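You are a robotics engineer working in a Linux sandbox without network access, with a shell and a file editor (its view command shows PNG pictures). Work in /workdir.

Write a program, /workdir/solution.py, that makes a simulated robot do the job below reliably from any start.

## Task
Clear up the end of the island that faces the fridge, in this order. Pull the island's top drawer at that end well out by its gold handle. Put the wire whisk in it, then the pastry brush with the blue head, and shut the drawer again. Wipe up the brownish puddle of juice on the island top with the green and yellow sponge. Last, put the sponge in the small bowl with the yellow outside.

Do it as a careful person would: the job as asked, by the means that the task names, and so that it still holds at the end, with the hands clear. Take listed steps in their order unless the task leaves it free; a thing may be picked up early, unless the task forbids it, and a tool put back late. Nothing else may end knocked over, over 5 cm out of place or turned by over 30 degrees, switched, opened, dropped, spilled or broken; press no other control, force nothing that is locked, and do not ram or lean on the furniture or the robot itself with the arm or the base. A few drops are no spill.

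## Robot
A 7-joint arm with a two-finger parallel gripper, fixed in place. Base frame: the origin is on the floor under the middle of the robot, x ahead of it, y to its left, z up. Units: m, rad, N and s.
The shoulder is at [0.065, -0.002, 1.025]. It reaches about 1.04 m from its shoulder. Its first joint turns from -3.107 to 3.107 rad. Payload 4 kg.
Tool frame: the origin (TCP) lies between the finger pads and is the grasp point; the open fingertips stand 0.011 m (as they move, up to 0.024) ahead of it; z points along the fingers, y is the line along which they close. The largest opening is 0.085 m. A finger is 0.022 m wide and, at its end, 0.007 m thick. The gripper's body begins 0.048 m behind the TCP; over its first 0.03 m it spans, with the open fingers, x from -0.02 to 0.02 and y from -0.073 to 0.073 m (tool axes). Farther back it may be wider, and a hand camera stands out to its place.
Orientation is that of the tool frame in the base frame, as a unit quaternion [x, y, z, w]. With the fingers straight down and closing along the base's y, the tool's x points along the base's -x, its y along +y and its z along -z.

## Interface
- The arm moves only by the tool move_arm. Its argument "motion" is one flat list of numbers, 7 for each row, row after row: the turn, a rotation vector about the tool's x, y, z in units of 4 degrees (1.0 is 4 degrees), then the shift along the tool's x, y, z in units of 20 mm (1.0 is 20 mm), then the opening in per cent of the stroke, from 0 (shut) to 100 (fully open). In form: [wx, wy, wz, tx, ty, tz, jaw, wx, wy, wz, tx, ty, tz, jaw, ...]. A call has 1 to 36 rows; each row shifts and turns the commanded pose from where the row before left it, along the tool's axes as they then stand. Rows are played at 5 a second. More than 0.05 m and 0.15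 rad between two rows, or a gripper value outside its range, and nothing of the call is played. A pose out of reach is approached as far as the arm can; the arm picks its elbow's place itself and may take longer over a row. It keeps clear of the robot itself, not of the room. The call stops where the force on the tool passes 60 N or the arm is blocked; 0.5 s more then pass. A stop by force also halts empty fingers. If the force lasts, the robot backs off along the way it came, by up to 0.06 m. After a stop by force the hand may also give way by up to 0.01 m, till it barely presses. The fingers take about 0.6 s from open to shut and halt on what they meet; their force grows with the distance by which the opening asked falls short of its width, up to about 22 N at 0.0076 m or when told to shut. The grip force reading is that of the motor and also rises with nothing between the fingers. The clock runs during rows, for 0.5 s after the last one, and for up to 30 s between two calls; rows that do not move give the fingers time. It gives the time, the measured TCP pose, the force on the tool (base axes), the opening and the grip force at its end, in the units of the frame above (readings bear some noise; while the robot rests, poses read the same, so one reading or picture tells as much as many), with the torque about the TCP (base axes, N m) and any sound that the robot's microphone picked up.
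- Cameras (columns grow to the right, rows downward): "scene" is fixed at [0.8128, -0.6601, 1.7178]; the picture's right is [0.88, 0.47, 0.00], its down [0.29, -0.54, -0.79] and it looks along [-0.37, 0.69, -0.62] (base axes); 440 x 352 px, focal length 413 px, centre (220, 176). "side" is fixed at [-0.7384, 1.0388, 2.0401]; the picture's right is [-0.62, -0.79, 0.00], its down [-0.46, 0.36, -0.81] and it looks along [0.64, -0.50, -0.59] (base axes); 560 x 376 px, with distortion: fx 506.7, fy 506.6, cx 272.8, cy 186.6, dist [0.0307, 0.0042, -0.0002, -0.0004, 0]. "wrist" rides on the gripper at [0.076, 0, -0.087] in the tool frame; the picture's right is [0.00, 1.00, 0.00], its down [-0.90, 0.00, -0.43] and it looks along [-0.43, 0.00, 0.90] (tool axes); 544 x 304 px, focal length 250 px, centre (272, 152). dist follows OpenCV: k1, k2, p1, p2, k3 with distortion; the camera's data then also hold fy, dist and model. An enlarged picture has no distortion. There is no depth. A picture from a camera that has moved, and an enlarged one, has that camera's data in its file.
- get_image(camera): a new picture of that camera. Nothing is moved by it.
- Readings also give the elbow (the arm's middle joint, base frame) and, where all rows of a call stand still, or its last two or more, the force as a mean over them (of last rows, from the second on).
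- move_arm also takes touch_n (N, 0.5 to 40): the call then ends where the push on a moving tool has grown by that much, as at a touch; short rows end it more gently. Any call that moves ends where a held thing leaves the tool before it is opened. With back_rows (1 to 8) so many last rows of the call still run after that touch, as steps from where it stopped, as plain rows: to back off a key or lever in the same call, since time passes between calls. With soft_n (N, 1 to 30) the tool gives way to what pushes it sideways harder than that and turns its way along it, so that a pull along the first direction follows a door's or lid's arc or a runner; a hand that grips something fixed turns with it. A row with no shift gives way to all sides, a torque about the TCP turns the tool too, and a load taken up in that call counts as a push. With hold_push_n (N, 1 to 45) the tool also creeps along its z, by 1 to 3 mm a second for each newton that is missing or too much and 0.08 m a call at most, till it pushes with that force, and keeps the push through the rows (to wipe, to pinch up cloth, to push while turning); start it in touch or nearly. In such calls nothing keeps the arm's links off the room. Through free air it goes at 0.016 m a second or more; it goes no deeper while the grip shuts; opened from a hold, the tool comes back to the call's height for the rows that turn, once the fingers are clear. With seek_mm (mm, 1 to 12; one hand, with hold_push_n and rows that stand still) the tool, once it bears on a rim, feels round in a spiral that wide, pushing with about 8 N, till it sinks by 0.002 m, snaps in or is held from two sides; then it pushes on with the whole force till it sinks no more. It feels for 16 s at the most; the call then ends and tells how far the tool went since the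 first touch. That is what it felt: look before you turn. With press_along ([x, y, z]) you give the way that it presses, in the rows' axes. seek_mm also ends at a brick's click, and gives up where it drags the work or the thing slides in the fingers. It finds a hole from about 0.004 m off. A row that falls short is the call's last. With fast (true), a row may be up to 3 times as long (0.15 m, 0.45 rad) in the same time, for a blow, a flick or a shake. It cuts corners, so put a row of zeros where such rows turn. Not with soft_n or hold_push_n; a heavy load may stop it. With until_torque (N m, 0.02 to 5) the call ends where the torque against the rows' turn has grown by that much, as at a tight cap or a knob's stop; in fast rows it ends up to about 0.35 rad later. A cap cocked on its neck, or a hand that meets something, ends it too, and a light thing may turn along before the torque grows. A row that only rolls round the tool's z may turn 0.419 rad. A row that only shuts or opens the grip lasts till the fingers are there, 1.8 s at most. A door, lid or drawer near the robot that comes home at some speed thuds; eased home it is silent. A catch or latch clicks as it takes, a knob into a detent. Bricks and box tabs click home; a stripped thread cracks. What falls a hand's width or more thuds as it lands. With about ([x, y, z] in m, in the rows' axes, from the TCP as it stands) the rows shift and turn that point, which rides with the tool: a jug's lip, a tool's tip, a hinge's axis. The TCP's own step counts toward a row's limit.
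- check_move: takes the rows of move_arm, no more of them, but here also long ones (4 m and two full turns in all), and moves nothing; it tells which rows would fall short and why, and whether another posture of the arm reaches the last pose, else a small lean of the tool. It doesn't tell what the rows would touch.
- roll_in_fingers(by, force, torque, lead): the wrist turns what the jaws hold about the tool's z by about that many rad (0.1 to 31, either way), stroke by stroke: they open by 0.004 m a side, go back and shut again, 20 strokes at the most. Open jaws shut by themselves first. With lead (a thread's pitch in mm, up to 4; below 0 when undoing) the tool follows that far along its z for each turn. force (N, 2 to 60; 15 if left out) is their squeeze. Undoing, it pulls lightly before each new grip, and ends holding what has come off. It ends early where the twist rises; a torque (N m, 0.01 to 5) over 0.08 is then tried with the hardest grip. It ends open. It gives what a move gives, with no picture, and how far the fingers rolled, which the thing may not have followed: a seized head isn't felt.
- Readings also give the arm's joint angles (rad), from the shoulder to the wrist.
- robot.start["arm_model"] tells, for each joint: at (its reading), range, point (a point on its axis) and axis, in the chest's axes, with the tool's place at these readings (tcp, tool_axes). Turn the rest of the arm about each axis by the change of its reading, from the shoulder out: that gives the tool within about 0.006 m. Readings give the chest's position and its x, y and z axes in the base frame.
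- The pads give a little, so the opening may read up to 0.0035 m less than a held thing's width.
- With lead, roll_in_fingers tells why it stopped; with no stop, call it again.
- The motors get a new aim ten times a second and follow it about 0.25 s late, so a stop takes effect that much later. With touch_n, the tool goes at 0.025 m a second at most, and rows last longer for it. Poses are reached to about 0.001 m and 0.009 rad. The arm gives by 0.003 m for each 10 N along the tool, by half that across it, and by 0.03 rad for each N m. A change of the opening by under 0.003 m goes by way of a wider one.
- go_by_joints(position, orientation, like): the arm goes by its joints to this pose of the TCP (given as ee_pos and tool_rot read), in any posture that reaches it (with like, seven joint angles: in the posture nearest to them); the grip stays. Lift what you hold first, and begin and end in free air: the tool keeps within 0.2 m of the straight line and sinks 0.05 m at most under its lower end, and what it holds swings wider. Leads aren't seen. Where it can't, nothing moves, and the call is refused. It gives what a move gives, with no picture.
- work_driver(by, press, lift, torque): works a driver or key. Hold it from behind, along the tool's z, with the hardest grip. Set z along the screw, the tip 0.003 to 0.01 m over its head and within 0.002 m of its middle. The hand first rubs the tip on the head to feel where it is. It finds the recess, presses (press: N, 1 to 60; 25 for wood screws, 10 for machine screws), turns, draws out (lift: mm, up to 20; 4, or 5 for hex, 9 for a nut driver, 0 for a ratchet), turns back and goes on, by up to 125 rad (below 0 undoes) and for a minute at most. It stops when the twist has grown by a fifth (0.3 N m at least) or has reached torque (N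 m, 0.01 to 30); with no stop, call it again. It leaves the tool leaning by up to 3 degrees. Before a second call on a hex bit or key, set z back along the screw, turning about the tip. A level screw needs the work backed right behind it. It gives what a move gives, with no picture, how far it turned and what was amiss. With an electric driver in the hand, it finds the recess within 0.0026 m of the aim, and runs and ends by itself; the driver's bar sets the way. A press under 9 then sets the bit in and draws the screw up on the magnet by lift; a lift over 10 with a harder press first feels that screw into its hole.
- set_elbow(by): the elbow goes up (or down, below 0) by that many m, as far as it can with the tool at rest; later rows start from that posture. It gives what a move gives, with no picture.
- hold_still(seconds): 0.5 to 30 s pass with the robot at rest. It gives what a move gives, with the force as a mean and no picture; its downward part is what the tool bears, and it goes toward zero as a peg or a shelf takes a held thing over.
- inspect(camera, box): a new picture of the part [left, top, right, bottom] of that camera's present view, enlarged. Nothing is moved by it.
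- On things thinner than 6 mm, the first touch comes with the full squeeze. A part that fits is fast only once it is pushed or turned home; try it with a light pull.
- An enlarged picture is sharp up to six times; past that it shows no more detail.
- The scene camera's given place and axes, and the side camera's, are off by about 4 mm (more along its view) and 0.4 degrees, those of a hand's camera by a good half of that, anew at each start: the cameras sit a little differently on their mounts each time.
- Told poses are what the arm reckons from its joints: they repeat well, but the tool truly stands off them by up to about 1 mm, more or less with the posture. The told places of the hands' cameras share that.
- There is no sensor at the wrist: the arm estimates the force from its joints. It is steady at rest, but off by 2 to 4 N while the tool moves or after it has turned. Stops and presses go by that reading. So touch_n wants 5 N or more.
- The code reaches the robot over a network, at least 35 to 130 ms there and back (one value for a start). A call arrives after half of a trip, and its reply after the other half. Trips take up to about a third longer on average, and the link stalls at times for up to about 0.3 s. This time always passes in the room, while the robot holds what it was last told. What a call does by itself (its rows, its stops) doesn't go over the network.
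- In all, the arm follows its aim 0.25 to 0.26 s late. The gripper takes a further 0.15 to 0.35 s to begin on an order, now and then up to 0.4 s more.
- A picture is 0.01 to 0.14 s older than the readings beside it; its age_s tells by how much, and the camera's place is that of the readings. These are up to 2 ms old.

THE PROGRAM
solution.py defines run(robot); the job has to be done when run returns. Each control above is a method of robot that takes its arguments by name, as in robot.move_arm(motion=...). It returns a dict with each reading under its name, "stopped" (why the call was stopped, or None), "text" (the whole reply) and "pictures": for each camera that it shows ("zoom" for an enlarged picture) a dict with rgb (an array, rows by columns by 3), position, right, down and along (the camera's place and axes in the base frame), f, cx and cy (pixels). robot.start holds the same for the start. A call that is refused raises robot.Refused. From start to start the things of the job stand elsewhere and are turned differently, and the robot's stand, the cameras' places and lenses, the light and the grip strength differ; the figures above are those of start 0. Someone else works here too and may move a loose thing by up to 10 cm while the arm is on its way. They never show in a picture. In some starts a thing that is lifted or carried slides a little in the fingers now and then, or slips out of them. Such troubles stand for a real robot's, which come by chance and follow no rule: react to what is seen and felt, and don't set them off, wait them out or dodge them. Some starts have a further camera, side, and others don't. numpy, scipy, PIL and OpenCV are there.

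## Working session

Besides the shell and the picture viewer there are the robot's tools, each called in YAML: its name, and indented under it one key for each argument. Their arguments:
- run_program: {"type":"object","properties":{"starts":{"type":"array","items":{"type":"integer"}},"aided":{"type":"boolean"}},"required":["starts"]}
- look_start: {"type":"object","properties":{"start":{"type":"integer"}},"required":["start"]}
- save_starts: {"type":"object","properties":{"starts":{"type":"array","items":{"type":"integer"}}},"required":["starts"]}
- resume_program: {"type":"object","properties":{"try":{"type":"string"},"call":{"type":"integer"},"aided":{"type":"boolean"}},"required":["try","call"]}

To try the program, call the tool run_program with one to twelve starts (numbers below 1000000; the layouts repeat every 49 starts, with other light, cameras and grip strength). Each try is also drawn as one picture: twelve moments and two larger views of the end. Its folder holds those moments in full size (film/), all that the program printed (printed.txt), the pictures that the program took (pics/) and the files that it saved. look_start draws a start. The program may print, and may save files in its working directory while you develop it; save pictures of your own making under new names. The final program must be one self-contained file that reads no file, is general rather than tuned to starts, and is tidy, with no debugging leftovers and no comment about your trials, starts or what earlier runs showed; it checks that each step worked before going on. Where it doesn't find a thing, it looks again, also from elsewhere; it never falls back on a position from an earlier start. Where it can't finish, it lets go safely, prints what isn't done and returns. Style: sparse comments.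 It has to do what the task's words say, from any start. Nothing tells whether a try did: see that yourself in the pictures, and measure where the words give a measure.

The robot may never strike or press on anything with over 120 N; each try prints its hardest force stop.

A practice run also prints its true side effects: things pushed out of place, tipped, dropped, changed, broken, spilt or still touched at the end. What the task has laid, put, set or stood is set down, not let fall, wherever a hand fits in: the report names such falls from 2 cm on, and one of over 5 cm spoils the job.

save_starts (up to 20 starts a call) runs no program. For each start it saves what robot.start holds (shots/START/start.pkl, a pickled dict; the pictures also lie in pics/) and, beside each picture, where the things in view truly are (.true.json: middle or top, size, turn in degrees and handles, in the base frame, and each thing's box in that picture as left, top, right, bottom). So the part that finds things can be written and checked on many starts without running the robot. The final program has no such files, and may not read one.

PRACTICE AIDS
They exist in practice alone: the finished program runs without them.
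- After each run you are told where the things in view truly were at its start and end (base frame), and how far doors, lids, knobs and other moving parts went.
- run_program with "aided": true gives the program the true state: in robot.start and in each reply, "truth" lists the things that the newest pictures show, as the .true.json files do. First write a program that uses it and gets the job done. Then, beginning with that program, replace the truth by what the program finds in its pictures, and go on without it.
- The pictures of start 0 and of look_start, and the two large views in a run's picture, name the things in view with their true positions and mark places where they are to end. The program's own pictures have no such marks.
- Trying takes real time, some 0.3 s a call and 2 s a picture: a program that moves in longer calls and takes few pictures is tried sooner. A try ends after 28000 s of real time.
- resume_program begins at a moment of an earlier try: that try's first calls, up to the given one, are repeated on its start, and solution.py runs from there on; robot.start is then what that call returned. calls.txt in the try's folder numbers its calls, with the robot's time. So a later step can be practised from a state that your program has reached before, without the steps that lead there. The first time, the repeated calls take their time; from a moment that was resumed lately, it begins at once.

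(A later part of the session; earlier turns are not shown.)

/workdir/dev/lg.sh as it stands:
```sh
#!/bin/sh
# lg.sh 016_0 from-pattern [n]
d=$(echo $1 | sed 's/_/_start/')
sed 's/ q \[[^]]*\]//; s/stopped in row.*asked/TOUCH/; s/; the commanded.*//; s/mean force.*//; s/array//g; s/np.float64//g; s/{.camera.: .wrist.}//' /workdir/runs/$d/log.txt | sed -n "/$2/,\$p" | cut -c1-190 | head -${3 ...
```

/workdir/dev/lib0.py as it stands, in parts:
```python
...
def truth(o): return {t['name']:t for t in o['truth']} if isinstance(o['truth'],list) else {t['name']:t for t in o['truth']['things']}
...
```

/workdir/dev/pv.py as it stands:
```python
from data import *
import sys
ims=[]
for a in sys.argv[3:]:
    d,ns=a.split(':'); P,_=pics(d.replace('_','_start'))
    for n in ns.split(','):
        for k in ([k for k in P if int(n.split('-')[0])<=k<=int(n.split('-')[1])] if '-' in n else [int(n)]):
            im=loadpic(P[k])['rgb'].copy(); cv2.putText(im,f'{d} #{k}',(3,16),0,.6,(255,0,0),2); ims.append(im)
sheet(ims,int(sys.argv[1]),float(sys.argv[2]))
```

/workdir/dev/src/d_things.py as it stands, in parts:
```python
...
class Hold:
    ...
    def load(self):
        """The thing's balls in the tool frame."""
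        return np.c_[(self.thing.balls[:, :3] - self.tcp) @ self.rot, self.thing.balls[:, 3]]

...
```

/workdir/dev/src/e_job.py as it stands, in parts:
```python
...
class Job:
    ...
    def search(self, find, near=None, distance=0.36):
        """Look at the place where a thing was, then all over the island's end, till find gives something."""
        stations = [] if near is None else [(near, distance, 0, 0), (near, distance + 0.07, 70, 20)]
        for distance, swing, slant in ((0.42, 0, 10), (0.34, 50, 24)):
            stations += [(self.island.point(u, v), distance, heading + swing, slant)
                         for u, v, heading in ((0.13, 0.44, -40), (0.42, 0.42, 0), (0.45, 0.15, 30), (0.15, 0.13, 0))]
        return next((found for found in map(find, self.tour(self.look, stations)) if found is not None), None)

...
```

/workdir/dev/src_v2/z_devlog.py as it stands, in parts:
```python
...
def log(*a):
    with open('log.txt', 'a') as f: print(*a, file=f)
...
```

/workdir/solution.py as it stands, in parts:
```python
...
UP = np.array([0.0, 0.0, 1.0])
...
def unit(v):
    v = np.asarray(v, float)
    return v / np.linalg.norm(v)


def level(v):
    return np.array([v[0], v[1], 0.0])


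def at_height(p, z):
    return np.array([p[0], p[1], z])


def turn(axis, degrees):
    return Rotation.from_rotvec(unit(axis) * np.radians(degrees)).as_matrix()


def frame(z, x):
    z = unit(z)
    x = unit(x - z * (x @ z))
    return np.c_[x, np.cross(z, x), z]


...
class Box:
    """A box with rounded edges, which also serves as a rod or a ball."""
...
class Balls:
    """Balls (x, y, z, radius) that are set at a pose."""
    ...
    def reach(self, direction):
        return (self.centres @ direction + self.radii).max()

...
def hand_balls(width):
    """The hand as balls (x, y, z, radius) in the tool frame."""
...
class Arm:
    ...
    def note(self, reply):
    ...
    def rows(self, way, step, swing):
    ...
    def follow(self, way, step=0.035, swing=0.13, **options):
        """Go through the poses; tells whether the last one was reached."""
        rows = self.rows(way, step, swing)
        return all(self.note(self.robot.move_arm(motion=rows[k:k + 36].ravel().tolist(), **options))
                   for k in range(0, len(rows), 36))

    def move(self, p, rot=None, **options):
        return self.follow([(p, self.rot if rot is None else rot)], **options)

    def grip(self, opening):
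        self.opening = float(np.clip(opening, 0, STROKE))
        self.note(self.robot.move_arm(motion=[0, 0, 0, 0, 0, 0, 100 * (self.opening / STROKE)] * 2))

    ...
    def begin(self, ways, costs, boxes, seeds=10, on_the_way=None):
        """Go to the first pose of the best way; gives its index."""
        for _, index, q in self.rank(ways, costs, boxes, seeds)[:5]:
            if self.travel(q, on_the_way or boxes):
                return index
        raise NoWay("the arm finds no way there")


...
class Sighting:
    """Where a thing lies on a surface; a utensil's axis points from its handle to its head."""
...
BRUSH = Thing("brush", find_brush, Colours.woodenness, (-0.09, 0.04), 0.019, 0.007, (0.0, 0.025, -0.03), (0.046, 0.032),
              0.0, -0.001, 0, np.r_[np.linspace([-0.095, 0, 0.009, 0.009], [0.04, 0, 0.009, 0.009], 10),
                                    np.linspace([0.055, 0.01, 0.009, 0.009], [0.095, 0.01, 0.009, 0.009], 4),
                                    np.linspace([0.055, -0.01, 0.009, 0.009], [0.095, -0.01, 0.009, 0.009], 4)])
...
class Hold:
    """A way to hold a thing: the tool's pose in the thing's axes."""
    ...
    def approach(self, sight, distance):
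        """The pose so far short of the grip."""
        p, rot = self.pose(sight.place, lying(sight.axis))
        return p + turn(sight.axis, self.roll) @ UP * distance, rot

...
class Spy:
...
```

```bash
cd /workdir/dev; ./lg.sh 035_287 '== brush' 900 | sed '/== shut/,$d' | grep -vE "rank|go_b|follow_bowl|resting" | cut -c1-200; ./lg.sh 035_305 '== brush' 900 | sed '/== shut/,$d' | grep -vE "rank|go_b|follow_bowl|resting" | cut -c1-200 | sed -n 5,22p;  ./lg.sh 035_302 '== whisk' 900 | sed '/== brush/,$d' | grep -E "locate|!!|MOVED|touch_n|refind|in drawer|thud" | cut -c1-200;  ./lg.sh 035_305 '== whisk' 900 | sed '/== brush/,$d' | grep -E "locate|!!|MOVED|touch_n|refind|in drawer|thud" | cut -c1-200; grep -h -A2 "touch_n': 8" ../runs/035_*/log.txt | grep refind | awk '{print $(NF-1)}' | tr '\n' ' '
```

```text
== brush
#63 169.0 move 12  [0.5837, 0.38, 1.1481] F [-3.3, -0.7, -1.4] w 0.0852 0.0  
#64 get_image 
   > locate (([0.6582, 0.4335, 0.9104]), ([0.872 , 0.4895, 0.    ]), 1.35) 0.7s
#65 177.3 move 8  [0.6544, 0.4318, 1.0166] F [-1.9, -0.1, -0.4] w 0.0464 0.1  
#67 get_image 
   > refind (([0.6578, 0.4343, 0.9104]), ([0.8587, 0.5125, 0.    ]), 0.76) 0.1s
#68 180.6 move 2  [0.6542, 0.4326, 0.9751] F [-4.1, -0.4, 0.3] w 0.0464 0.1  
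#69 183.0 move 9 {'touch_n': 8} [0.6541, 0.4323, 0.9351] F [2.8, 0.3, 1.6] w 0.0464 0.0  
#70 get_image 
   > refind (([0.658 , 0.4339, 0.9104]), ([0.8619, 0.507 , 0.    ]), 0.72) 0.1s
#71 184.8 move 2  [0.654, 0.4327, 0.9365] F [2.3, 0.4, 3.4] w 0.02 32.9  
   MOVED 72 pastry brush [0.66  0.434 0.942] by [ 0. -2. 26.] in tool [ 2.  0. 22.] 31.0
#72 185.7 move 2  [0.6539, 0.4307, 0.9627] F [2.7, -0.8, -0.4] w 0.02 32.8  
   MOVED 73 pastry brush [0.681 0.308 0.747] by [  21. -126. -195.] in tool [-21. -74. 219.] -8.0
#73 188.9 move 18  [0.6473, 0.2361, 0.9654] F [5.2, -2.1, -0.7] w 0.0 24.9  stopped in row 14: the held thing left the tool
   !! Trouble the brush slipped out
#74 189.9 move 2  [0.6462, 0.2378, 1.02] F [1.6, -0.8, -1.1] w 0.0 24.6  
#75 192.2 move 8  [0.6367, 0.1634, 1.0381] F [3.6, -0.7, 1.0] w 0.0852 0.0  
#77 195.6 move 8  [0.6212, 0.0961, 1.0811] F [3.4, 2.3, -1.3] w 0.0852 0.0  
#79 get_image 
   > in drawer brush (([0.6783, 0.3074, 0.742 ]), ([ 0.9913, -0.1319,  0.    ]), 1.29)
#82 217.2 move 8  [0.597, -0.062, 1.0131] F [-2.9, -0.8, -1.6] w 0.0465 0.1  
#84 get_image 
   > refind (([ 0.598 , -0.0616,  0.91  ]), ([-0.777 ,  0.6295,  0.    ]), 0.73) 0.1s
#85 220.3 move 2  [0.5977, -0.0614, 0.9726] F [-1.3, -0.4, -0.5] w 0.0465 0.0  
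#86 222.5 move 8 {'touch_n': 8} [0.5983, -0.0616, 0.934] F [-0.2, 1.2, 0.2] w 0.0465 0.0  
#87 get_image 
   > refind (([ 0.5979, -0.0617,  0.91  ]), ([-0.7772,  0.6292,  0.    ]), 0.7) 0.1s
#88 224.2 move 2  [0.5984, -0.0618, 0.9347] F [-1.6, 0.1, 2.2] w 0.0195 19.8  
   MOVED 89 pastry brush [ 0.594 -0.059  0.959] by [-2.  0. 43.] in tool [-5. -1. 19.] 141.0
#89 225.4 move 3  [0.597, -0.0625, 0.9784] F [0.0, -1.6, -2.9] w 0.0195 20.3  
   MOVED 90 pastry brush [ 0.429 -0.386  0.747] by [-165. -327. -212.] in tool [-23. -77. 233.] 123.0
#90 229.7 move 18  [0.3915, -0.4572, 0.9796] F [0.9, -0.2, -1.1] w 0.0 15.3  heard: thud
   !! Trouble the brush slipped out
#91 230.5 move 2  [0.3914, -0.4575, 0.9802] F [-0.8, 0.8, 1.7] w 0.0 14.9  stopped in row 1: the held thing left the tool
#92 234.3 move 15  [0.4597, -0.3482, 1.0878] F [-2.1, 1.1, 0.1] w 0.0849 0.0  
#94 get_image 
   > in drawer brush (([ 0.4296, -0.3899,  0.7428]), ([-0.5613,  0.8276, -0.    ]), 1.17)
   > locate (([0.2221, 0.6953, 0.9096]), ([-0.0125,  0.9999, -0.    ]), 2.54) 3.8s
   > refind (([0.2214, 0.6953, 0.9096]), ([-0.0051,  1.    ,  0.    ]), 0.72) 0.1s
#55 137.6 move 9 {'touch_n': 8} [0.2214, 0.713, 0.9359] F [-2.1, -0.2, -0.3] w 0.0463 0.1  
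   > refind (([0.2199, 0.6952, 0.9096]), ([-0.0043,  1.    ,  0.    ]), 0.48) 0.1s
   MOVED 58 whisk [0.221 0.77  0.982] by [ 1.  0. 45.] in tool [49. -1. 27.] 90.0
   MOVED 59 whisk [0.38  0.26  0.984] by [ 159. -510.    2.] in tool [50. -1. 26.] 180.0
   MOVED 60 whisk [0.402 0.359 0.756] by [  22.   99. -228.] in tool [-44.  62. 156.] 161.0
#60 149.8 move 36 {'touch_n': 7} [0.4363, 0.2614, 0.8949] F [-0.8, 0.1, 0.9] w 0.0 25.3  heard: thud | stopped in row 20: the held thing left the tool
   !! Trouble the whisk slipped out
   > in drawer whisk None
   > in drawer whisk None
   > in drawer whisk None
   > in drawer whisk None
   > locate None 21.8s
   !! Missing the whisk was not found
   > in drawer whisk None
   > in drawer whisk None
   > in drawer whisk None
   > in drawer whisk None
   > locate (([0.5649, 0.1587, 0.91  ]), ([0.7362, 0.6768, 0.    ]), 2.47) 9.4s
   > refind (([0.565 , 0.1585, 0.91  ]), ([0.7211, 0.6928, 0.    ]), 0.69) 0.1s
#65 163.5 move 9 {'touch_n': 8} [0.5824, 0.1757, 0.9349] F [0.5, -0.6, 1.4] w 0.0459 0.0  
   > refind (([0.5667, 0.1567, 0.91  ]), ([0.747 , 0.6648, 0.    ]), 0.68) 0.1s
   MOVED 67 whisk [0.619 0.213 0.937] by [-3.  3.  0.] in tool [52. -2. -1.] 43.0
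   MOVED 68 whisk [0.619 0.212 1.001] by [ 0. -1. 64.] in tool [52. -2. -1.] 43.0
   MOVED 69 whisk [ 0.473 -0.24   1.003] by [-146. -452.    2.] in tool [52. -1. -2.] -45.0
   MOVED 70 whisk [ 0.473 -0.24   0.828] by [   0.    0. -175.] in tool [51. -1. -1.] -46.0
#70 179.4 move 36 {'touch_n': 7} [0.4361, -0.2044, 0.8265] F [2.7, -1.7, 0.3] w 0.0201 19.8  
   MOVED 71 whisk [ 0.473 -0.24   0.771] by [  0.   0. -57.] in tool [52. -2. -1.] -46.0
#71 182.9 move 17 {'touch_n': 7} [0.4357, -0.2044, 0.7692] F [-2.8, 0.7, 1.0] w 0.0201 19.6  TOUCH
   MOVED 72 whisk [ 0.478 -0.235  0.769] by [ 5.  5. -2.] in tool [51. -8.  3.] -46.0
   > in drawer whisk None
   > in drawer whisk (([ 0.4263, -0.1896,  0.7428]), ([ 0.7611, -0.6486,  0.    ]), 2.12)
0.54) 0.76) 0.74) 0.87) 0.5) 0.69) 0.76) 0.52) 0.75) 0.74) 0.88) 0.49) 0.72) 0.79) 0.84) 0.48) 0.67) 0.87) 0.68) 0.7) 0.82) 0.56) 0.77) 0.68) 0.83) 
```

```bash
cd /workdir/dev; cat > t49.py <<'E'
import glob,re,numpy as np,sys
n=0
for f in sorted(glob.glob('/workdir/runs/0[123][0-9]_*/log.txt')):
    L=open(f).read().split('\n'); last={}; pend=[]; out=[]; sec=''
    for l in L:
        if l.startswith('=='): sec=l.split()[1]
        m=re.match(r'\s+MOVED \d+ (whisk|pastry brush|sponge) .* in tool \[(.*?)\]',l)
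        if m: pend.append((m[1],np.array(m[2].split(),float)))
        w=re.search(r'^(#\d+) .* w ([\d.]+) ([\d.]+)',l)
        if w:
            held=float(w[3])>3 and float(w[2])>.012
            if 'left the tool' in l or (float(w[2])<.003 and last): out.append(f'{w[1]} {sec} OUT '+(re.search(r'row \d+',l) or [''])[0])
            for name,p in pend:
                if held and name.split()[-1]==(sec if sec in('whisk','brush') else 'sponge'):
                    if name in last and np.abs(p-last[name]).max()>2.5 and 'TOUCH' not in l: out.append(f'{w[1]} {name.split()[-1]} {(p-last[name]).astype(int)}')
                    last[name]=p
            if not held: last={}
            pend=[]
    n+=any('in tool' in l for l in L)
    if out: print(f.split('/')[3].replace('start',''),'; '.join(out)[:260])
print(n)
E
python3 t49.py
```

```text
013_7 #98 brush [4 0 0]
014_4 #69 brush [4 0 0]
014_9 #52 whisk OUT row 2; #88 brush OUT row 1
015_5 #49 sponge [-1 -1  4]; #56 sponge [ 2  1 -4]; #67 sponge [-1 -1  4]; #74 sponge [ 2 -1 -4]; #95 sponge [-1 -1  4]; #104 sponge [-1  0  4]
015_8 #26 sponge [-2 -1  4]; #55 sponge [ 1  0 -3]
016_0 #54 sponge [-2  0  5]; #58 sponge [ 2  0 -4]
016_5 #28 sponge [-2  0  4]; #37 sponge [ 3  0 -2]
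016_8 #27 sponge [-1  0  4]
016_9 #28 sponge [0 1 4]
017_21 #104 sponge [-2  0  5]
017_34 #120 sponge [-1  0  5]
017_44 #113 sponge [-2  0  6]
017_5 #67 brush OUT row 8; #83 brush OUT row 8; #96 brush OUT row 2; #141 sponge [-2 -1  4]; #149 sponge [ 2  0 -3]
017_7 #101 sponge [-2  0  3]
017_9 #82 brush [ 3  0 -1]; #121 sponge [-2  1  4]
018_71 #113 sponge [-2 -1  4]
018_72 #73 brush OUT row 8; #88 brush OUT row 10; #137 sponge [-2  1  4]
018_75 #53 whisk [-1  0  3]; #78 brush OUT row 15; #91 brush [-3  0  0]
018_78 #80 brush OUT row 2; #90 brush [ 7  0 -1]; #130 sponge [-1  1  5]; #138 sponge [ 1 -1 -3]
018_79 #114 sponge [0 0 4]
018_82 #107 sponge [-2  0  4]
018_84 #119 sponge [-2  0  4]
018_85 #69 brush OUT row 1; #114 sponge [-2  0  4]
018_89 #127 sponge [-2  0  3]
018_92 #107 sponge [-1  0  5]; #115 sponge [ 1  0 -4]; #129 sponge [-2 -1  5]; #133 sponge [ 0  0 -3]; #147 sponge [-2  0  4]; #151 sponge [ 3  0 -4]; #165 sponge [-2  0  3]; #181 sponge [-1 -1  4]; #185 sponge [ 0  0 -3]; #201 sponge [-2  1  5]; #205 sponge [ 1  0 -
018_95 #126 sponge [-3  1  5]
019_71 #58 x OUT row 3; #135 x OUT row 2
019_72 #77 x OUT row 2
020_53 #76 brush OUT ; #77 brush OUT row 2
020_59 #75 sponge [-2 -1  5]
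020_62 #72 sponge [-1  0  4]
020_73 #78 brush OUT row 2; #129 sponge [-2  0  4]; #137 sponge [ 4  0 -5]
020_87 #102 sponge [-1  0  4]; #110 sponge [ 1  0 -3]
020_90 #122 sponge [-2  1  5]
020_91 #112 sponge [0 0 4]
020_92 #108 sponge [-2  0  4]
020_96 #109 sponge [-1  0  3]
020_97 #87 brush OUT row 8; #102 brush OUT row 21; #170 sponge [-3  0  4]
021_103 #105 sponge [-3  0  5]; #115 sponge [ 3  2 -1]
021_105 #67 whisk OUT ; #68 whisk OUT row 2; #103 brush [-4  0 -1]; #133 sponge [-2  0  4]
021_106 #128 sponge [ 2  0 -3]
021_109 #117 sponge [-2  0  4]
021_112 #106 sponge [-2  0  5]; #108 sponge [ 2  2 -5]; #109 sponge [-2 -1  5]
021_113 #131 sponge [ 1 -1 -3]
021_119 #99 sponge [-1  1  4]; #107 sponge [ 3  0 -2]
021_120 #486 sponge [-1  1  5]; #496 sponge [ 3  0 -2]
021_121 #106 sponge [-1 -1  5]
021_122 #55 whisk OUT row 21; #137 sponge [ 1  1 -4]
022_119 #48 whisk OUT row 24; #89 brush OUT row 13; #137 sponge [-2  0  4]
022_120 #73 brush OUT row 10; #83 brush [-7  1 -1]; #117 sponge [-2 -1  3]
022_124 #53 whisk OUT row 2; #62 whisk [-1  1  5]; #93 brush [ 3  0 -1]; #129 sponge [-3  1  5]
022_126 #49 whisk OUT row 36; #89 brush [ 8  0 -1]; #124 brush [ 4 -1  0]
022_127 #117 sponge [-2  0  4]; #119 sponge [ 3  1 -5]; #120 sponge [-2 -2  5]; #126 sponge [ 2  0 -3]
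022_128 #74 brush [ 5  1 -1]; #106 sponge [-1  0  5]
022_129 #63 brush OUT row 9; #77 brush OUT row 30
022_131 #100 sponge [-2  0  5]
022_132 #117 sponge [-2  0  5]
022_133 #111 sponge [-2  0  5]
022_134 #100 sponge [-1  0  4]
022_136 #48 whisk OUT row 7; #114 sponge [-2 -1  5]
023_128 #103 sponge [-2  0  4]
023_132 #81 brush [ 5  1 -1]; #117 sponge [-2  0  4]
023_138 #112 sponge [-3  0  5]
023_139 #108 sponge [-2  0  4]
023_140 #53 whisk OUT row 1; #61 whisk OUT row 5; #88 brush OUT row 8; #100 brush OUT row 13; #256 sponge [-1  1  4]
023_141 #97 sponge [-2  0  5]
023_142 #121 sponge [-2  0  5]
023_144 #117 sponge [-4 -1  6]
023_145 #113 sponge [-1  0  5]; #121 sponge [ 2  0 -3]
028_140 #99 sponge [-1  0  4]; #106 sponge [2 3 1]
028_142 #128 sponge [-2  0  3]
028_152 #105 sponge [-2  0  5]
028_154 #106 sponge [-1 -1  5]
028_156 #112 sponge [0 0 4]
028_158 #64 whisk [0 0 3]; #169 sponge [-2  0  5]
028_161 #65 whisk [ 0  1 -3]; #114 sponge [-2  0  5]
029_163 #113 sponge [-2 -1  4]
029_168 #96 sponge [-1  1  4]
029_169 #107 sponge [0 0 5]
029_176 #108 sponge [-1 -1  4]; #110 sponge [ 3  2 -4]; #111 sponge [-2 -2  4]
029_177 #115 sponge [-1  0  4]
029_178 #109 sponge [-2  0  5]
029_180 #67 brush OUT row 3; #98 sponge [-1  0  5]
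029_181 #124 sponge [-2  0  4]
030_182 #99 sponge [-2  0  4]
030_183 #106 sponge [-2  0  4]
030_185 #71 brush [ 4  0 -1]
030_187 #116 sponge [-2  0  5]
030_188 #113 sponge [-3  1  4]
030_189 #118 sponge [-2  0  4]
030_190 #68 brush OUT row 4; #112 sponge [-2  1  3]
030_191 #63 whisk OUT row 4; #77 brush [-5  0  0]; #111 sponge [-1  0  4]
030_193 #60 whisk [-1  3  0]; #119 sponge [-2  1  5]
030_194 #50 whisk OUT row 16; #79 brush [-6  0  1]; #117 sponge [-2  0  5]
030_198 #60 sponge [-2  0  5]
031_10 #167 brush [-2  0 -6]; #255 sponge [-3  0  6]
031_2 #136 brush [-3  1 -6]; #223 sponge [-1  0  5]
032_100 #49 whisk [ 2 -1 -4]; #65 brush [ 3 -1 -4]; #95 sponge [-2  0  4]
032_108 #62 whisk [-2  1 -4]; #83 brush [-3  0 -6]
032_117 #53 whisk [-3 -1  7]; #55 whisk [  4   1 -10]; #280 brush [-2  0 -6]
032_51 #49 whisk [ 2 -2 -3]; #77 brush [ 5  0 -5]; #109 sponge [-2  0  6]
032_59 #69 whisk [ 0  0 -6]; #90 brush [-4 -1 -7]
032_68 #51 whisk [ 1  1 -4]; #92 brush OUT row 2; #133 brush OUT row 2; #200 brush [-2  0 -7]
033_198 #50 whisk [ 1 -1 -7]; #70 brush [ -4   0 -12]; #99 sponge [-1  0  6]
033_206 #66 whisk [ 5  1 13]; #68 whisk [ -6   1 -19]; #89 brush [ -5   0 -11]; #123 sponge [-1 -1  5]
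033_215 #53 whisk OUT row 19; #159 brush OUT row 3; #198 brush [ -4   1 -10]
033_247 #49 whisk [ 1  0 -5]; #68 brush [ -5  -1 -12]; #96 sponge [-2  1  5]
033_255 #85 whisk [ 0 -1 -7]; #108 brush [ -5  -1 -11]; #150 sponge [-2 -1  6]
033_264 #70 whisk [ 2  0 -4]; #96 brush OUT row 2; #236 brush [-3  1 -9]
034_250 #104 sponge [-2  0  5]
034_252 #47 whisk [-3  1  8]; #48 whisk [-16   1  26]; #49 whisk [ 28   5 -64]; #50 whisk [  1  -2 -21]; #120 sponge [-2  1  5]
034_260 #114 sponge [-1  0  5]
034_267 #110 sponge [-2  0  5]
034_279 #118 sponge [-2  0  4]
034_280 #61 whisk [-3  0  1]; #116 sponge [-3  0  5]
034_285 #79 brush [-5  0  0]; #114 sponge [-1  1  5]
034_287 #53 whisk [-9  1 21]; #54 whisk OUT row 9; #86 brush OUT row 8; #97 brush OUT row 11; #131 sponge [-1  0  4]
034_288 #111 sponge [-2  0  5]
034_289 #106 sponge [-1  0  4]
034_313 #55 whisk [ 2 -1 -5]; #244 brush OUT row 2; #275 brush [-3 -1 -6]
035_215 #59 whisk [-3 -1  5]; #61 whisk [  5   1 -11]; #107 brush [ 5  0 -5]
035_252 #102 sponge [-2  0  4]
035_264 #59 whisk [ 3  0 -7]; #98 brush [ 6  0 -6]; #133 sponge [-1  0  4]
035_287 #73 brush OUT row 14; #106 sponge [-1  0  4]
035_300 #67 sponge [-2  1  6]
035_302 #60 whisk OUT row 20
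035_305 #90 brush OUT ; #91 brush OUT row 1
035_313 #58 whisk [ 3  0 -3]; #97 brush [ -5   1 -11]
154
```

```bash
cd /workdir/dev; sed -n 72,90p ../runs/035_start287/calls.txt | cut -c1-150; cat rbase.py | head -40; cat mc.out; python3 - <<'E'
import pickle
m=pickle.load(open('/workdir/runs/035_start287/meta.pkl','rb')); print(m['truth']['pastry brush'])
E
python3 pv.py 2 1.3 035_287:67-70
```

```text
72 185.7 s move_arm
73 188.9 s move_arm
74 189.9 s move_arm
75 192.2 s move_arm
76 193.4 s go_by_joints
77 195.6 s move_arm
78 196.7 s go_by_joints
79 196.8 s get_image
80 201.1 s move_arm
81 203.2 s move_arm
82 204.2 s move_arm
83 206.2 s move_arm
84 207.5 s move_arm
85 215.3 s move_arm
86 223.1 s move_arm
87 224.7 s move_arm
88 227.3 s move_arm
89 228.6 s move_arm
90 229.6 s move_arm
def run(robot):
    import traceback, time
    robot=Spy(robot); j=Job(robot); t0=time.process_time()
    def wrap(o,n,show):
        f=getattr(o,n)
        def g(*a,**k):
            t=time.process_time(); r=f(*a,**k); log('   >',n,show(r),'%.1fs'%(time.process_time()-t)); return r
        setattr(o,n,g)
    S=lambda s: s and (s.place,s.axis,round(float(s.score),2))
    wrap(Hold,'slid',lambda r:round(r,3)); wrap(Thing,'refind',S); wrap(j,'locate',S); wrap(Thing,'resting',lambda s:(round(s.place[2],3),round(s.axis[2],2)))
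    wrap(j,'juice_left',lambda r:None if r is None else (len(r),r.mean(0))); wrap(j,'follow_bowl',lambda r:(r,j.bowl)); wrap(j,'sponge_in_bowl',str)
    wrap(j.arm,'rank',lambda r:(len(r),r and round(float(r[0][0]),2)))
    steps=dict(survey=j.survey,open=j.open_drawer,whisk=lambda:j.stow(WHISK),brush=lambda:j.stow(BRUSH),shut=j.shut_drawer,wipe=j.wipe,bowl=j.put_sponge_away)
    try:
        for name in STEPS:
            robot.tag=name if isinstance(name,str) else 'x'; log('==',robot.tag)
            try: steps[name]() if name in steps else name(j,robot); print(robot.tag,robot.n,end='; ')
            except Exception as e:
                print(robot.tag,'FAILED',repr(e),robot.n); log(traceback.format_exc())
                if name=='survey' or not isinstance(e,Trouble): break
                if name!='wipe': j.let_go()
        print('cpu',round(time.process_time()-t0))
    finally:
        robot.extra=dict(mount=j.mount,island=j.island and (j.island.corner,j.island.u),puddle=j.puddle); robot.save()
0.00887475250507101
brush 96 [2.2 2.5 3. ] []
{'name': 'pastry brush', 'centre': [0.681, 0.704, 0.747], 'size': [0.206, 0.036, 0.011], 'yaw': -8.0, 'tilt': 179, 'foot_top_z': [0.74, 0.754], 'handles': [[0.642, 0.709, 0.747]]}
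```

View /workdir/dev/v.png

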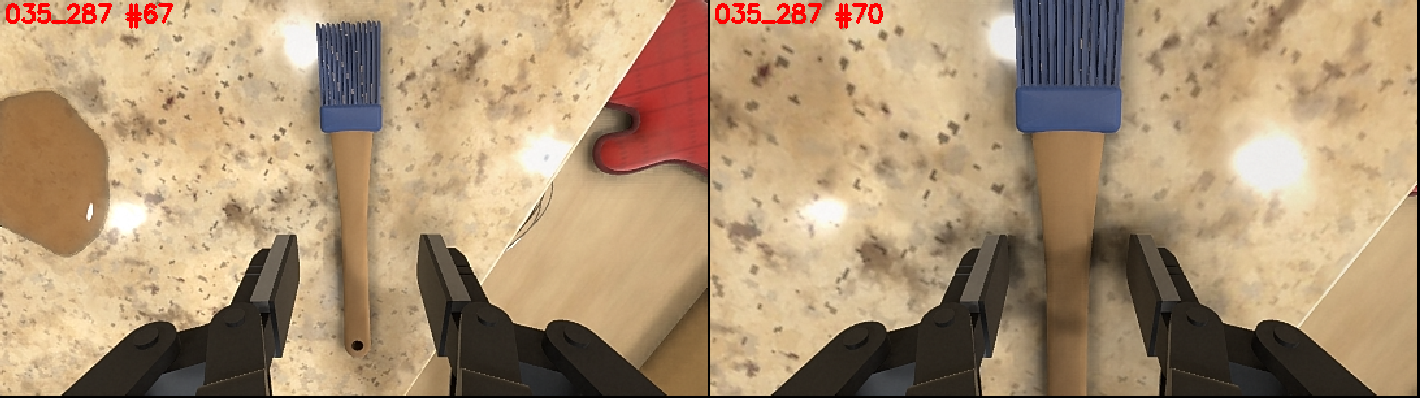

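```bash
cd /workdir/dev; pgrep -fa mc.py; cat > x2.py <<'E'
def run(robot):
    arm=Arm(robot); arm.opening=0
    def show(o,tag):
        arm.note(o)
        for t in o.get('truth',[]):
            if t['name']=='pastry brush': print(tag,o['time_s'],np.round((t['centre']-arm.p)@arm.rot*1000),np.round((t['handles'][0]-arm.p)@arm.rot*1000),t.get('tilt'),o['gripper_width'],o['grip_force'])
    show(robot.start,'start'); print(arm.rot.round(2))
    for k in range(14):
        d=np.array([0,.03,0])*(1 if k%8<4 else -1)
        show(robot.move_arm(motion=arm.rows([(arm.p+d,arm.rot)],.02,.1).ravel().tolist()),k)
        if arm.width<.01: break
E
cat src/[a-z]_*.py x2.py > ../solution.py
```

```text
(no output)
```

resume_program:
  try: "035_start287"
  call: 72
  aided: true

```text
start 287: the program ran to its end; ended at 190 s after 4 calls; force stops 0; side effects: sponge was laid on the spill, not wiped over it; picture: runs/036_start287/film.png
truly, at the start (base frame, m): left top drawer middle [0.718, 0.554, 0.766], slid to 0.0 (shut 0.0, open 0.46); whisk middle [0.37, 0.77, 0.937], turned 90.0 degrees; pastry brush middle [0.66, 0.436, 0.916], turned 31.0 degrees; sponge middle [0.376, 0.551, 0.926]; cereal bowl middle [0.623, 0.793, 0.944], turned 81.0 degrees
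truly, at the end (base frame, m): left top drawer middle [0.718, 0.158, 0.766], slid to 0.3959 (shut 0.0, open 0.46); whisk middle [0.622, 0.266, 0.769], turned 0.0 degrees; linen drawer top [0.718, 0.211, 0.742], turned 0.0 degrees; pastry brush middle [0.654, 0.503, 0.916], turned 31.0 degrees; sponge middle [0.376, 0.551, 0.926]; cereal bowl middle [0.623, 0.793, 0.944], turned 81.0 degrees; kitchen scale tare button middle [0.975, 0.684, 0.929], slid to -0.0 (shut 0.0, open 0.002); kitchen scale middle [0.92, 0.77, 0.919], turned 0.0 degrees; lemon middle [0.8, 0.92, 0.938], turned 0.0 degrees
truly, parts that move: left top drawer slides from 0 (shut) to 460 (open) mm: 0 at the start, 0 to 395.9 on the way, 395.9 at the end; left pantry door turns from 0 (shut) to 95 (open) degrees: 0 at the start, 0 to 0 on the way, 0 at the end; right pantry door turns from 0 (shut) to 105 (open) degrees: 0 at the start, 0 to 0 on the way, 0 at the end; kitchen scale tare button slides from 0 (shut) to 2 (open) mm: -0 at the start, -0 to -0 on the way, -0 at the end
start 185.7 [ 2.  0. 22.] [-36.   1.  14.] 0 0.02 32.8
[[ 0.83  0.51  0.2 ]
 [ 0.5  -0.86  0.12]
 [ 0.24  0.   -0.97]]
0 186.7 [ 2. -0. 22.] [-37.  -0.  14.] 0 0.02 32.5
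1 187.8 [ 2.  1. 22.] [-36.  -0.  14.] 0 0.02 32.6
2 188.9 [ 2.  0. 22.] [-36.   0.  14.] 0 0.02 33.2
3 190.2 [-8. -2. 46.] [-45.  -2.  37.] 0 0.0 24.3
```

```bash
cd /workdir/dev; cat > x3.py <<'E'
def run(robot):
    robot=Spy(robot); arm=Arm(robot); boxes=[Box([-2,-2,0],[2,2,.96])]
    T=lambda: robot.truth['pastry brush']
    gone=0
    for attempt in range(3):
        t=T(); a=turn(UP,t['yaw'])@[1,0,0]; s=Sighting(at_height(t['centre'],.91),a)
        H=[]
        for flip in (1,-1):
            rot=frame(-UP,np.array([flip,0,0]))@turn([0,1,0],PITCH); point=np.array([GRIP,0,.007])
            depth=max(Balls(hand_balls(w),point,rot).reach(-UP) for w in (WIDTH+.025,WIDTH))
            H.append(Hold(BRUSH,point+rot[:,2]*(depth+SOLE)/rot[2,2],rot,0,WIDTH+.025))
        arm.opening=WIDTH+.025
        h=H[arm.begin([[x.approach(s,.08),x.approach(s,0)] for x in H],[0,0],boxes)]
        arm.move(*h.approach(s,0),step=.015); arm.grip(0); arm.move(arm.p+.025*UP,step=.015)
        loc=lambda: np.round((T()['centre']-arm.p)@arm.rot*1000).astype(int)
        last=loc(); print('| hold',last,arm.width,end=' '); p0=arm.p
        d=np.cross(unit(level(p0)),UP)*.06
        while gone<20 and arm.width>.01:
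            arm.follow([(p0+d,arm.rot),(p0,arm.rot)],step=.03); gone+=1
            if arm.width<.01: print('OUT@',gone,end=' ')
            elif np.abs(loc()-last).max()>1: print(f'@{gone}',loc()-last,end=' '); last=loc()
        if arm.width>.01: break
        arm.move(arm.p+.06*UP); robot.get_image(camera='scene')
    print()
E
(cat src/[a-z]_*.py x3.py; echo "PITCH,GRIP,WIDTH,SOLE=0,0,.019,-.003") > ../solution.py; cat mc.out
```

```text
0.00887475250507101
brush 96 [2.2 2.5 3. ] []
```

run_program:
  starts: [287,5,97,129,140]
  aided: true

```text
start 287: the program crashed; ended at 0 s after 0 calls; force stops 0; side effects: sponge was laid on the spill, not wiped over it; picture: runs/037_start287/film.png
truly, at the start (base frame, m): left top drawer middle [0.718, 0.554, 0.766], slid to 0.0 (shut 0.0, open 0.46); whisk middle [0.37, 0.77, 0.937], turned 90.0 degrees; pastry brush middle [0.66, 0.436, 0.916], turned 31.0 degrees; sponge middle [0.376, 0.551, 0.926]; cereal bowl middle [0.623, 0.793, 0.944], turned 81.0 degrees
truly, at the end (base frame, m): left top drawer middle [0.718, 0.554, 0.766], slid to 0.0 (shut 0.0, open 0.46); whisk middle [0.37, 0.77, 0.937], turned 90.0 degrees; pastry brush middle [0.66, 0.436, 0.916], turned 31.0 degrees; sponge middle [0.376, 0.551, 0.926]; cereal bowl middle [0.623, 0.793, 0.944], turned 81.0 degrees
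truly, parts that move: left top drawer slides from 0 (shut) to 460 (open) mm: 0 at the start, 0 to 0 on the way, 0 at the end
Traceback (most recent call last):
  File "solution.py", line 1683, in run
    h=H[arm.begin([[x.approach(s,.08),x.approach(s,0)] for x in H],[0,0],boxes)]
        ~~~~~~~~~^^^^^^^^^^^^^^^^^^^^^^^^^^^^^^^^^^^^^^^^^^^^^^^^^^^^^^^^^^^^^^
  File "solution.py", line 334, in begin
    raise NoWay("the arm finds no way there")
<run_path>.NoWay: the arm finds no way there

start 5: the program ran to its end; ended at 40 s after 25 calls; force stops 0; side effects: pastry brush is still touched; sponge was laid on the spill, not wiped over it; picture: runs/037_start5/film.png
truly, at the start (base frame, m): left top drawer middle [0.518, 0.604, 0.766], slid to 0.0 (shut 0.0, open 0.46); whisk middle [0.17, 0.82, 0.937], turned 90.0 degrees; pastry brush middle [0.319, 0.469, 0.916], turned 13.0 degrees; sponge middle [0.236, 0.576, 0.926]; cereal bowl middle [0.318, 0.855, 0.944], turned 117.0 degrees
truly, at the end (base frame, m): left top drawer middle [0.518, 0.604, 0.766], slid to 0.0 (shut 0.0, open 0.46); whisk middle [0.17, 0.82, 0.937], turned 90.0 degrees; pastry brush middle [0.319, 0.469, 0.938], turned 14.0 degrees; sponge middle [0.236, 0.576, 0.926]; cereal bowl middle [0.318, 0.855, 0.944], turned 117.0 degrees
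truly, parts that move: left top drawer slides from 0 (shut) to 460 (open) mm: 0 at the start, 0 to 0 on the way, 0 at the end
| hold [ 0  0 19] 0.0204

start 97: the program ran to its end; ended at 45 s after 26 calls; force stops 0; side effects: pastry brush is still touched; sponge was laid on the spill, not wiped over it; picture: runs/037_start97/film.png
truly, at the start (base frame, m): left top drawer middle [0.568, 0.554, 0.766], slid to 0.0 (shut 0.0, open 0.46); whisk middle [0.185, 0.751, 0.937], turned -77.0 degrees; pastry brush middle [0.355, 0.413, 0.916], turned 88.0 degrees; sponge middle [0.194, 0.4, 0.926]; cereal bowl middle [0.478, 0.775, 0.944], turned 82.0 degrees
truly, at the end (base frame, m): left top drawer middle [0.568, 0.554, 0.766], slid to 0.0 (shut 0.0, open 0.46); whisk middle [0.185, 0.751, 0.937], turned -77.0 degrees; pastry brush middle [0.355, 0.419, 0.938], turned 88.0 degrees; sponge middle [0.194, 0.4, 0.926]; cereal bowl middle [0.478, 0.775, 0.944], turned 82.0 degrees
truly, parts that move: left top drawer slides from 0 (shut) to 460 (open) mm: 0 at the start, 0 to 0 on the way, 0 at the end
| hold [ 0  0 19] 0.0204 @2 [ 4  0 -1] @19 [2 0 0]

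start 129: the program ran to its end; ended at 43 s after 24 calls; force stops 0; side effects: pastry brush is still touched; sponge was laid on the spill, not wiped over it; picture: runs/037_start129/film.png
truly, at the start (base frame, m): left top drawer middle [0.722, -0.01, 0.766], slid to 0.0 (shut 0.0, open 0.46); whisk middle [0.549, 0.298, 0.937], turned -152.0 degrees; pastry brush middle [0.438, 0.127, 0.916], turned -45.0 degrees; sponge middle [0.415, 0.056, 0.926]; cereal bowl middle [0.795, 0.291, 0.944], turned -140.0 degrees
truly, at the end (base frame, m): left top drawer middle [0.722, -0.01, 0.766], slid to 0.0 (shut 0.0, open 0.46); whisk middle [0.549, 0.298, 0.937], turned -152.0 degrees; pastry brush middle [0.438, 0.127, 0.938], turned -45.0 degrees; sponge middle [0.411, 0.034, 0.926]; cereal bowl middle [0.795, 0.291, 0.944], turned -140.0 degrees
truly, parts that move: left top drawer slides from 0 (shut) to 460 (open) mm: 0 at the start, 0 to 0 on the way, 0 at the end
| hold [-2  0 18] 0.0207

start 140: the program crashed; ended at 0 s after 0 calls; force stops 0; side effects: sponge was laid on the spill, not wiped over it; picture: runs/037_start140/film.png
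truly, at the start (base frame, m): left top drawer middle [0.718, 0.554, 0.766], slid to 0.0 (shut 0.0, open 0.46); whisk middle [0.37, 0.77, 0.937], turned 90.0 degrees; pastry brush middle [0.66, 0.436, 0.916], turned 31.0 degrees; sponge middle [0.376, 0.551, 0.926]; cereal bowl middle [0.623, 0.793, 0.944], turned 81.0 degrees
truly, at the end (base frame, m): left top drawer middle [0.718, 0.554, 0.766], slid to 0.0 (shut 0.0, open 0.46); whisk middle [0.37, 0.77, 0.937], turned 90.0 degrees; pastry brush middle [0.66, 0.436, 0.916], turned 31.0 degrees; sponge middle [0.376, 0.551, 0.926]; cereal bowl middle [0.623, 0.793, 0.944], turned 81.0 degrees
truly, parts that move: left top drawer slides from 0 (shut) to 460 (open) mm: 0 at the start, 0 to 0 on the way, 0 at the end
Traceback (most recent call last):
  File "solution.py", line 1683, in run
    h=H[arm.begin([[x.approach(s,.08),x.approach(s,0)] for x in H],[0,0],boxes)]
        ~~~~~~~~~^^^^^^^^^^^^^^^^^^^^^^^^^^^^^^^^^^^^^^^^^^^^^^^^^^^^^^^^^^^^^^
  File "solution.py", line 334, in begin
    raise NoWay("the arm finds no way there")
<run_path>.NoWay: the arm finds no way there
```

```bash
cd /workdir/dev; pgrep -af mc.py; cat mc.out 2>/dev/null | tail -20; wc -l src/*.py; cat mk.sh
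```

```text
0.00887475250507101
brush 96 [2.2 2.5 3. ] []
whisk 96 [1.2 1.8 2.5] []
bowl 96 [0.8 1.7 3.2] ['42/2 noway r1.06 a63']
  340 src/a_motion.py
  245 src/b_view.py
  254 src/c_find.py
  213 src/d_things.py
  561 src/e_job.py
   23 src/f_run.py
   34 src/z_devlog.py
 1670 total
#!/bin/sh
cd /workdir/dev
if [ -z "$1" ]; then cat src/[a-y]_*.py > ../solution.py
elif [ "$1" = full ]; then cat src/[a-z]_*.py rfull.py $2 > ../solution.py
else (cat src/[a-z]_*.py rbase.py $2; echo "STEPS=[globals().get('x_'+s,s) for s in '$1'.split()]") > ../solution.py; fi
python3 -m py_compile ../solution.py && rm -rf ../__pycache__
```

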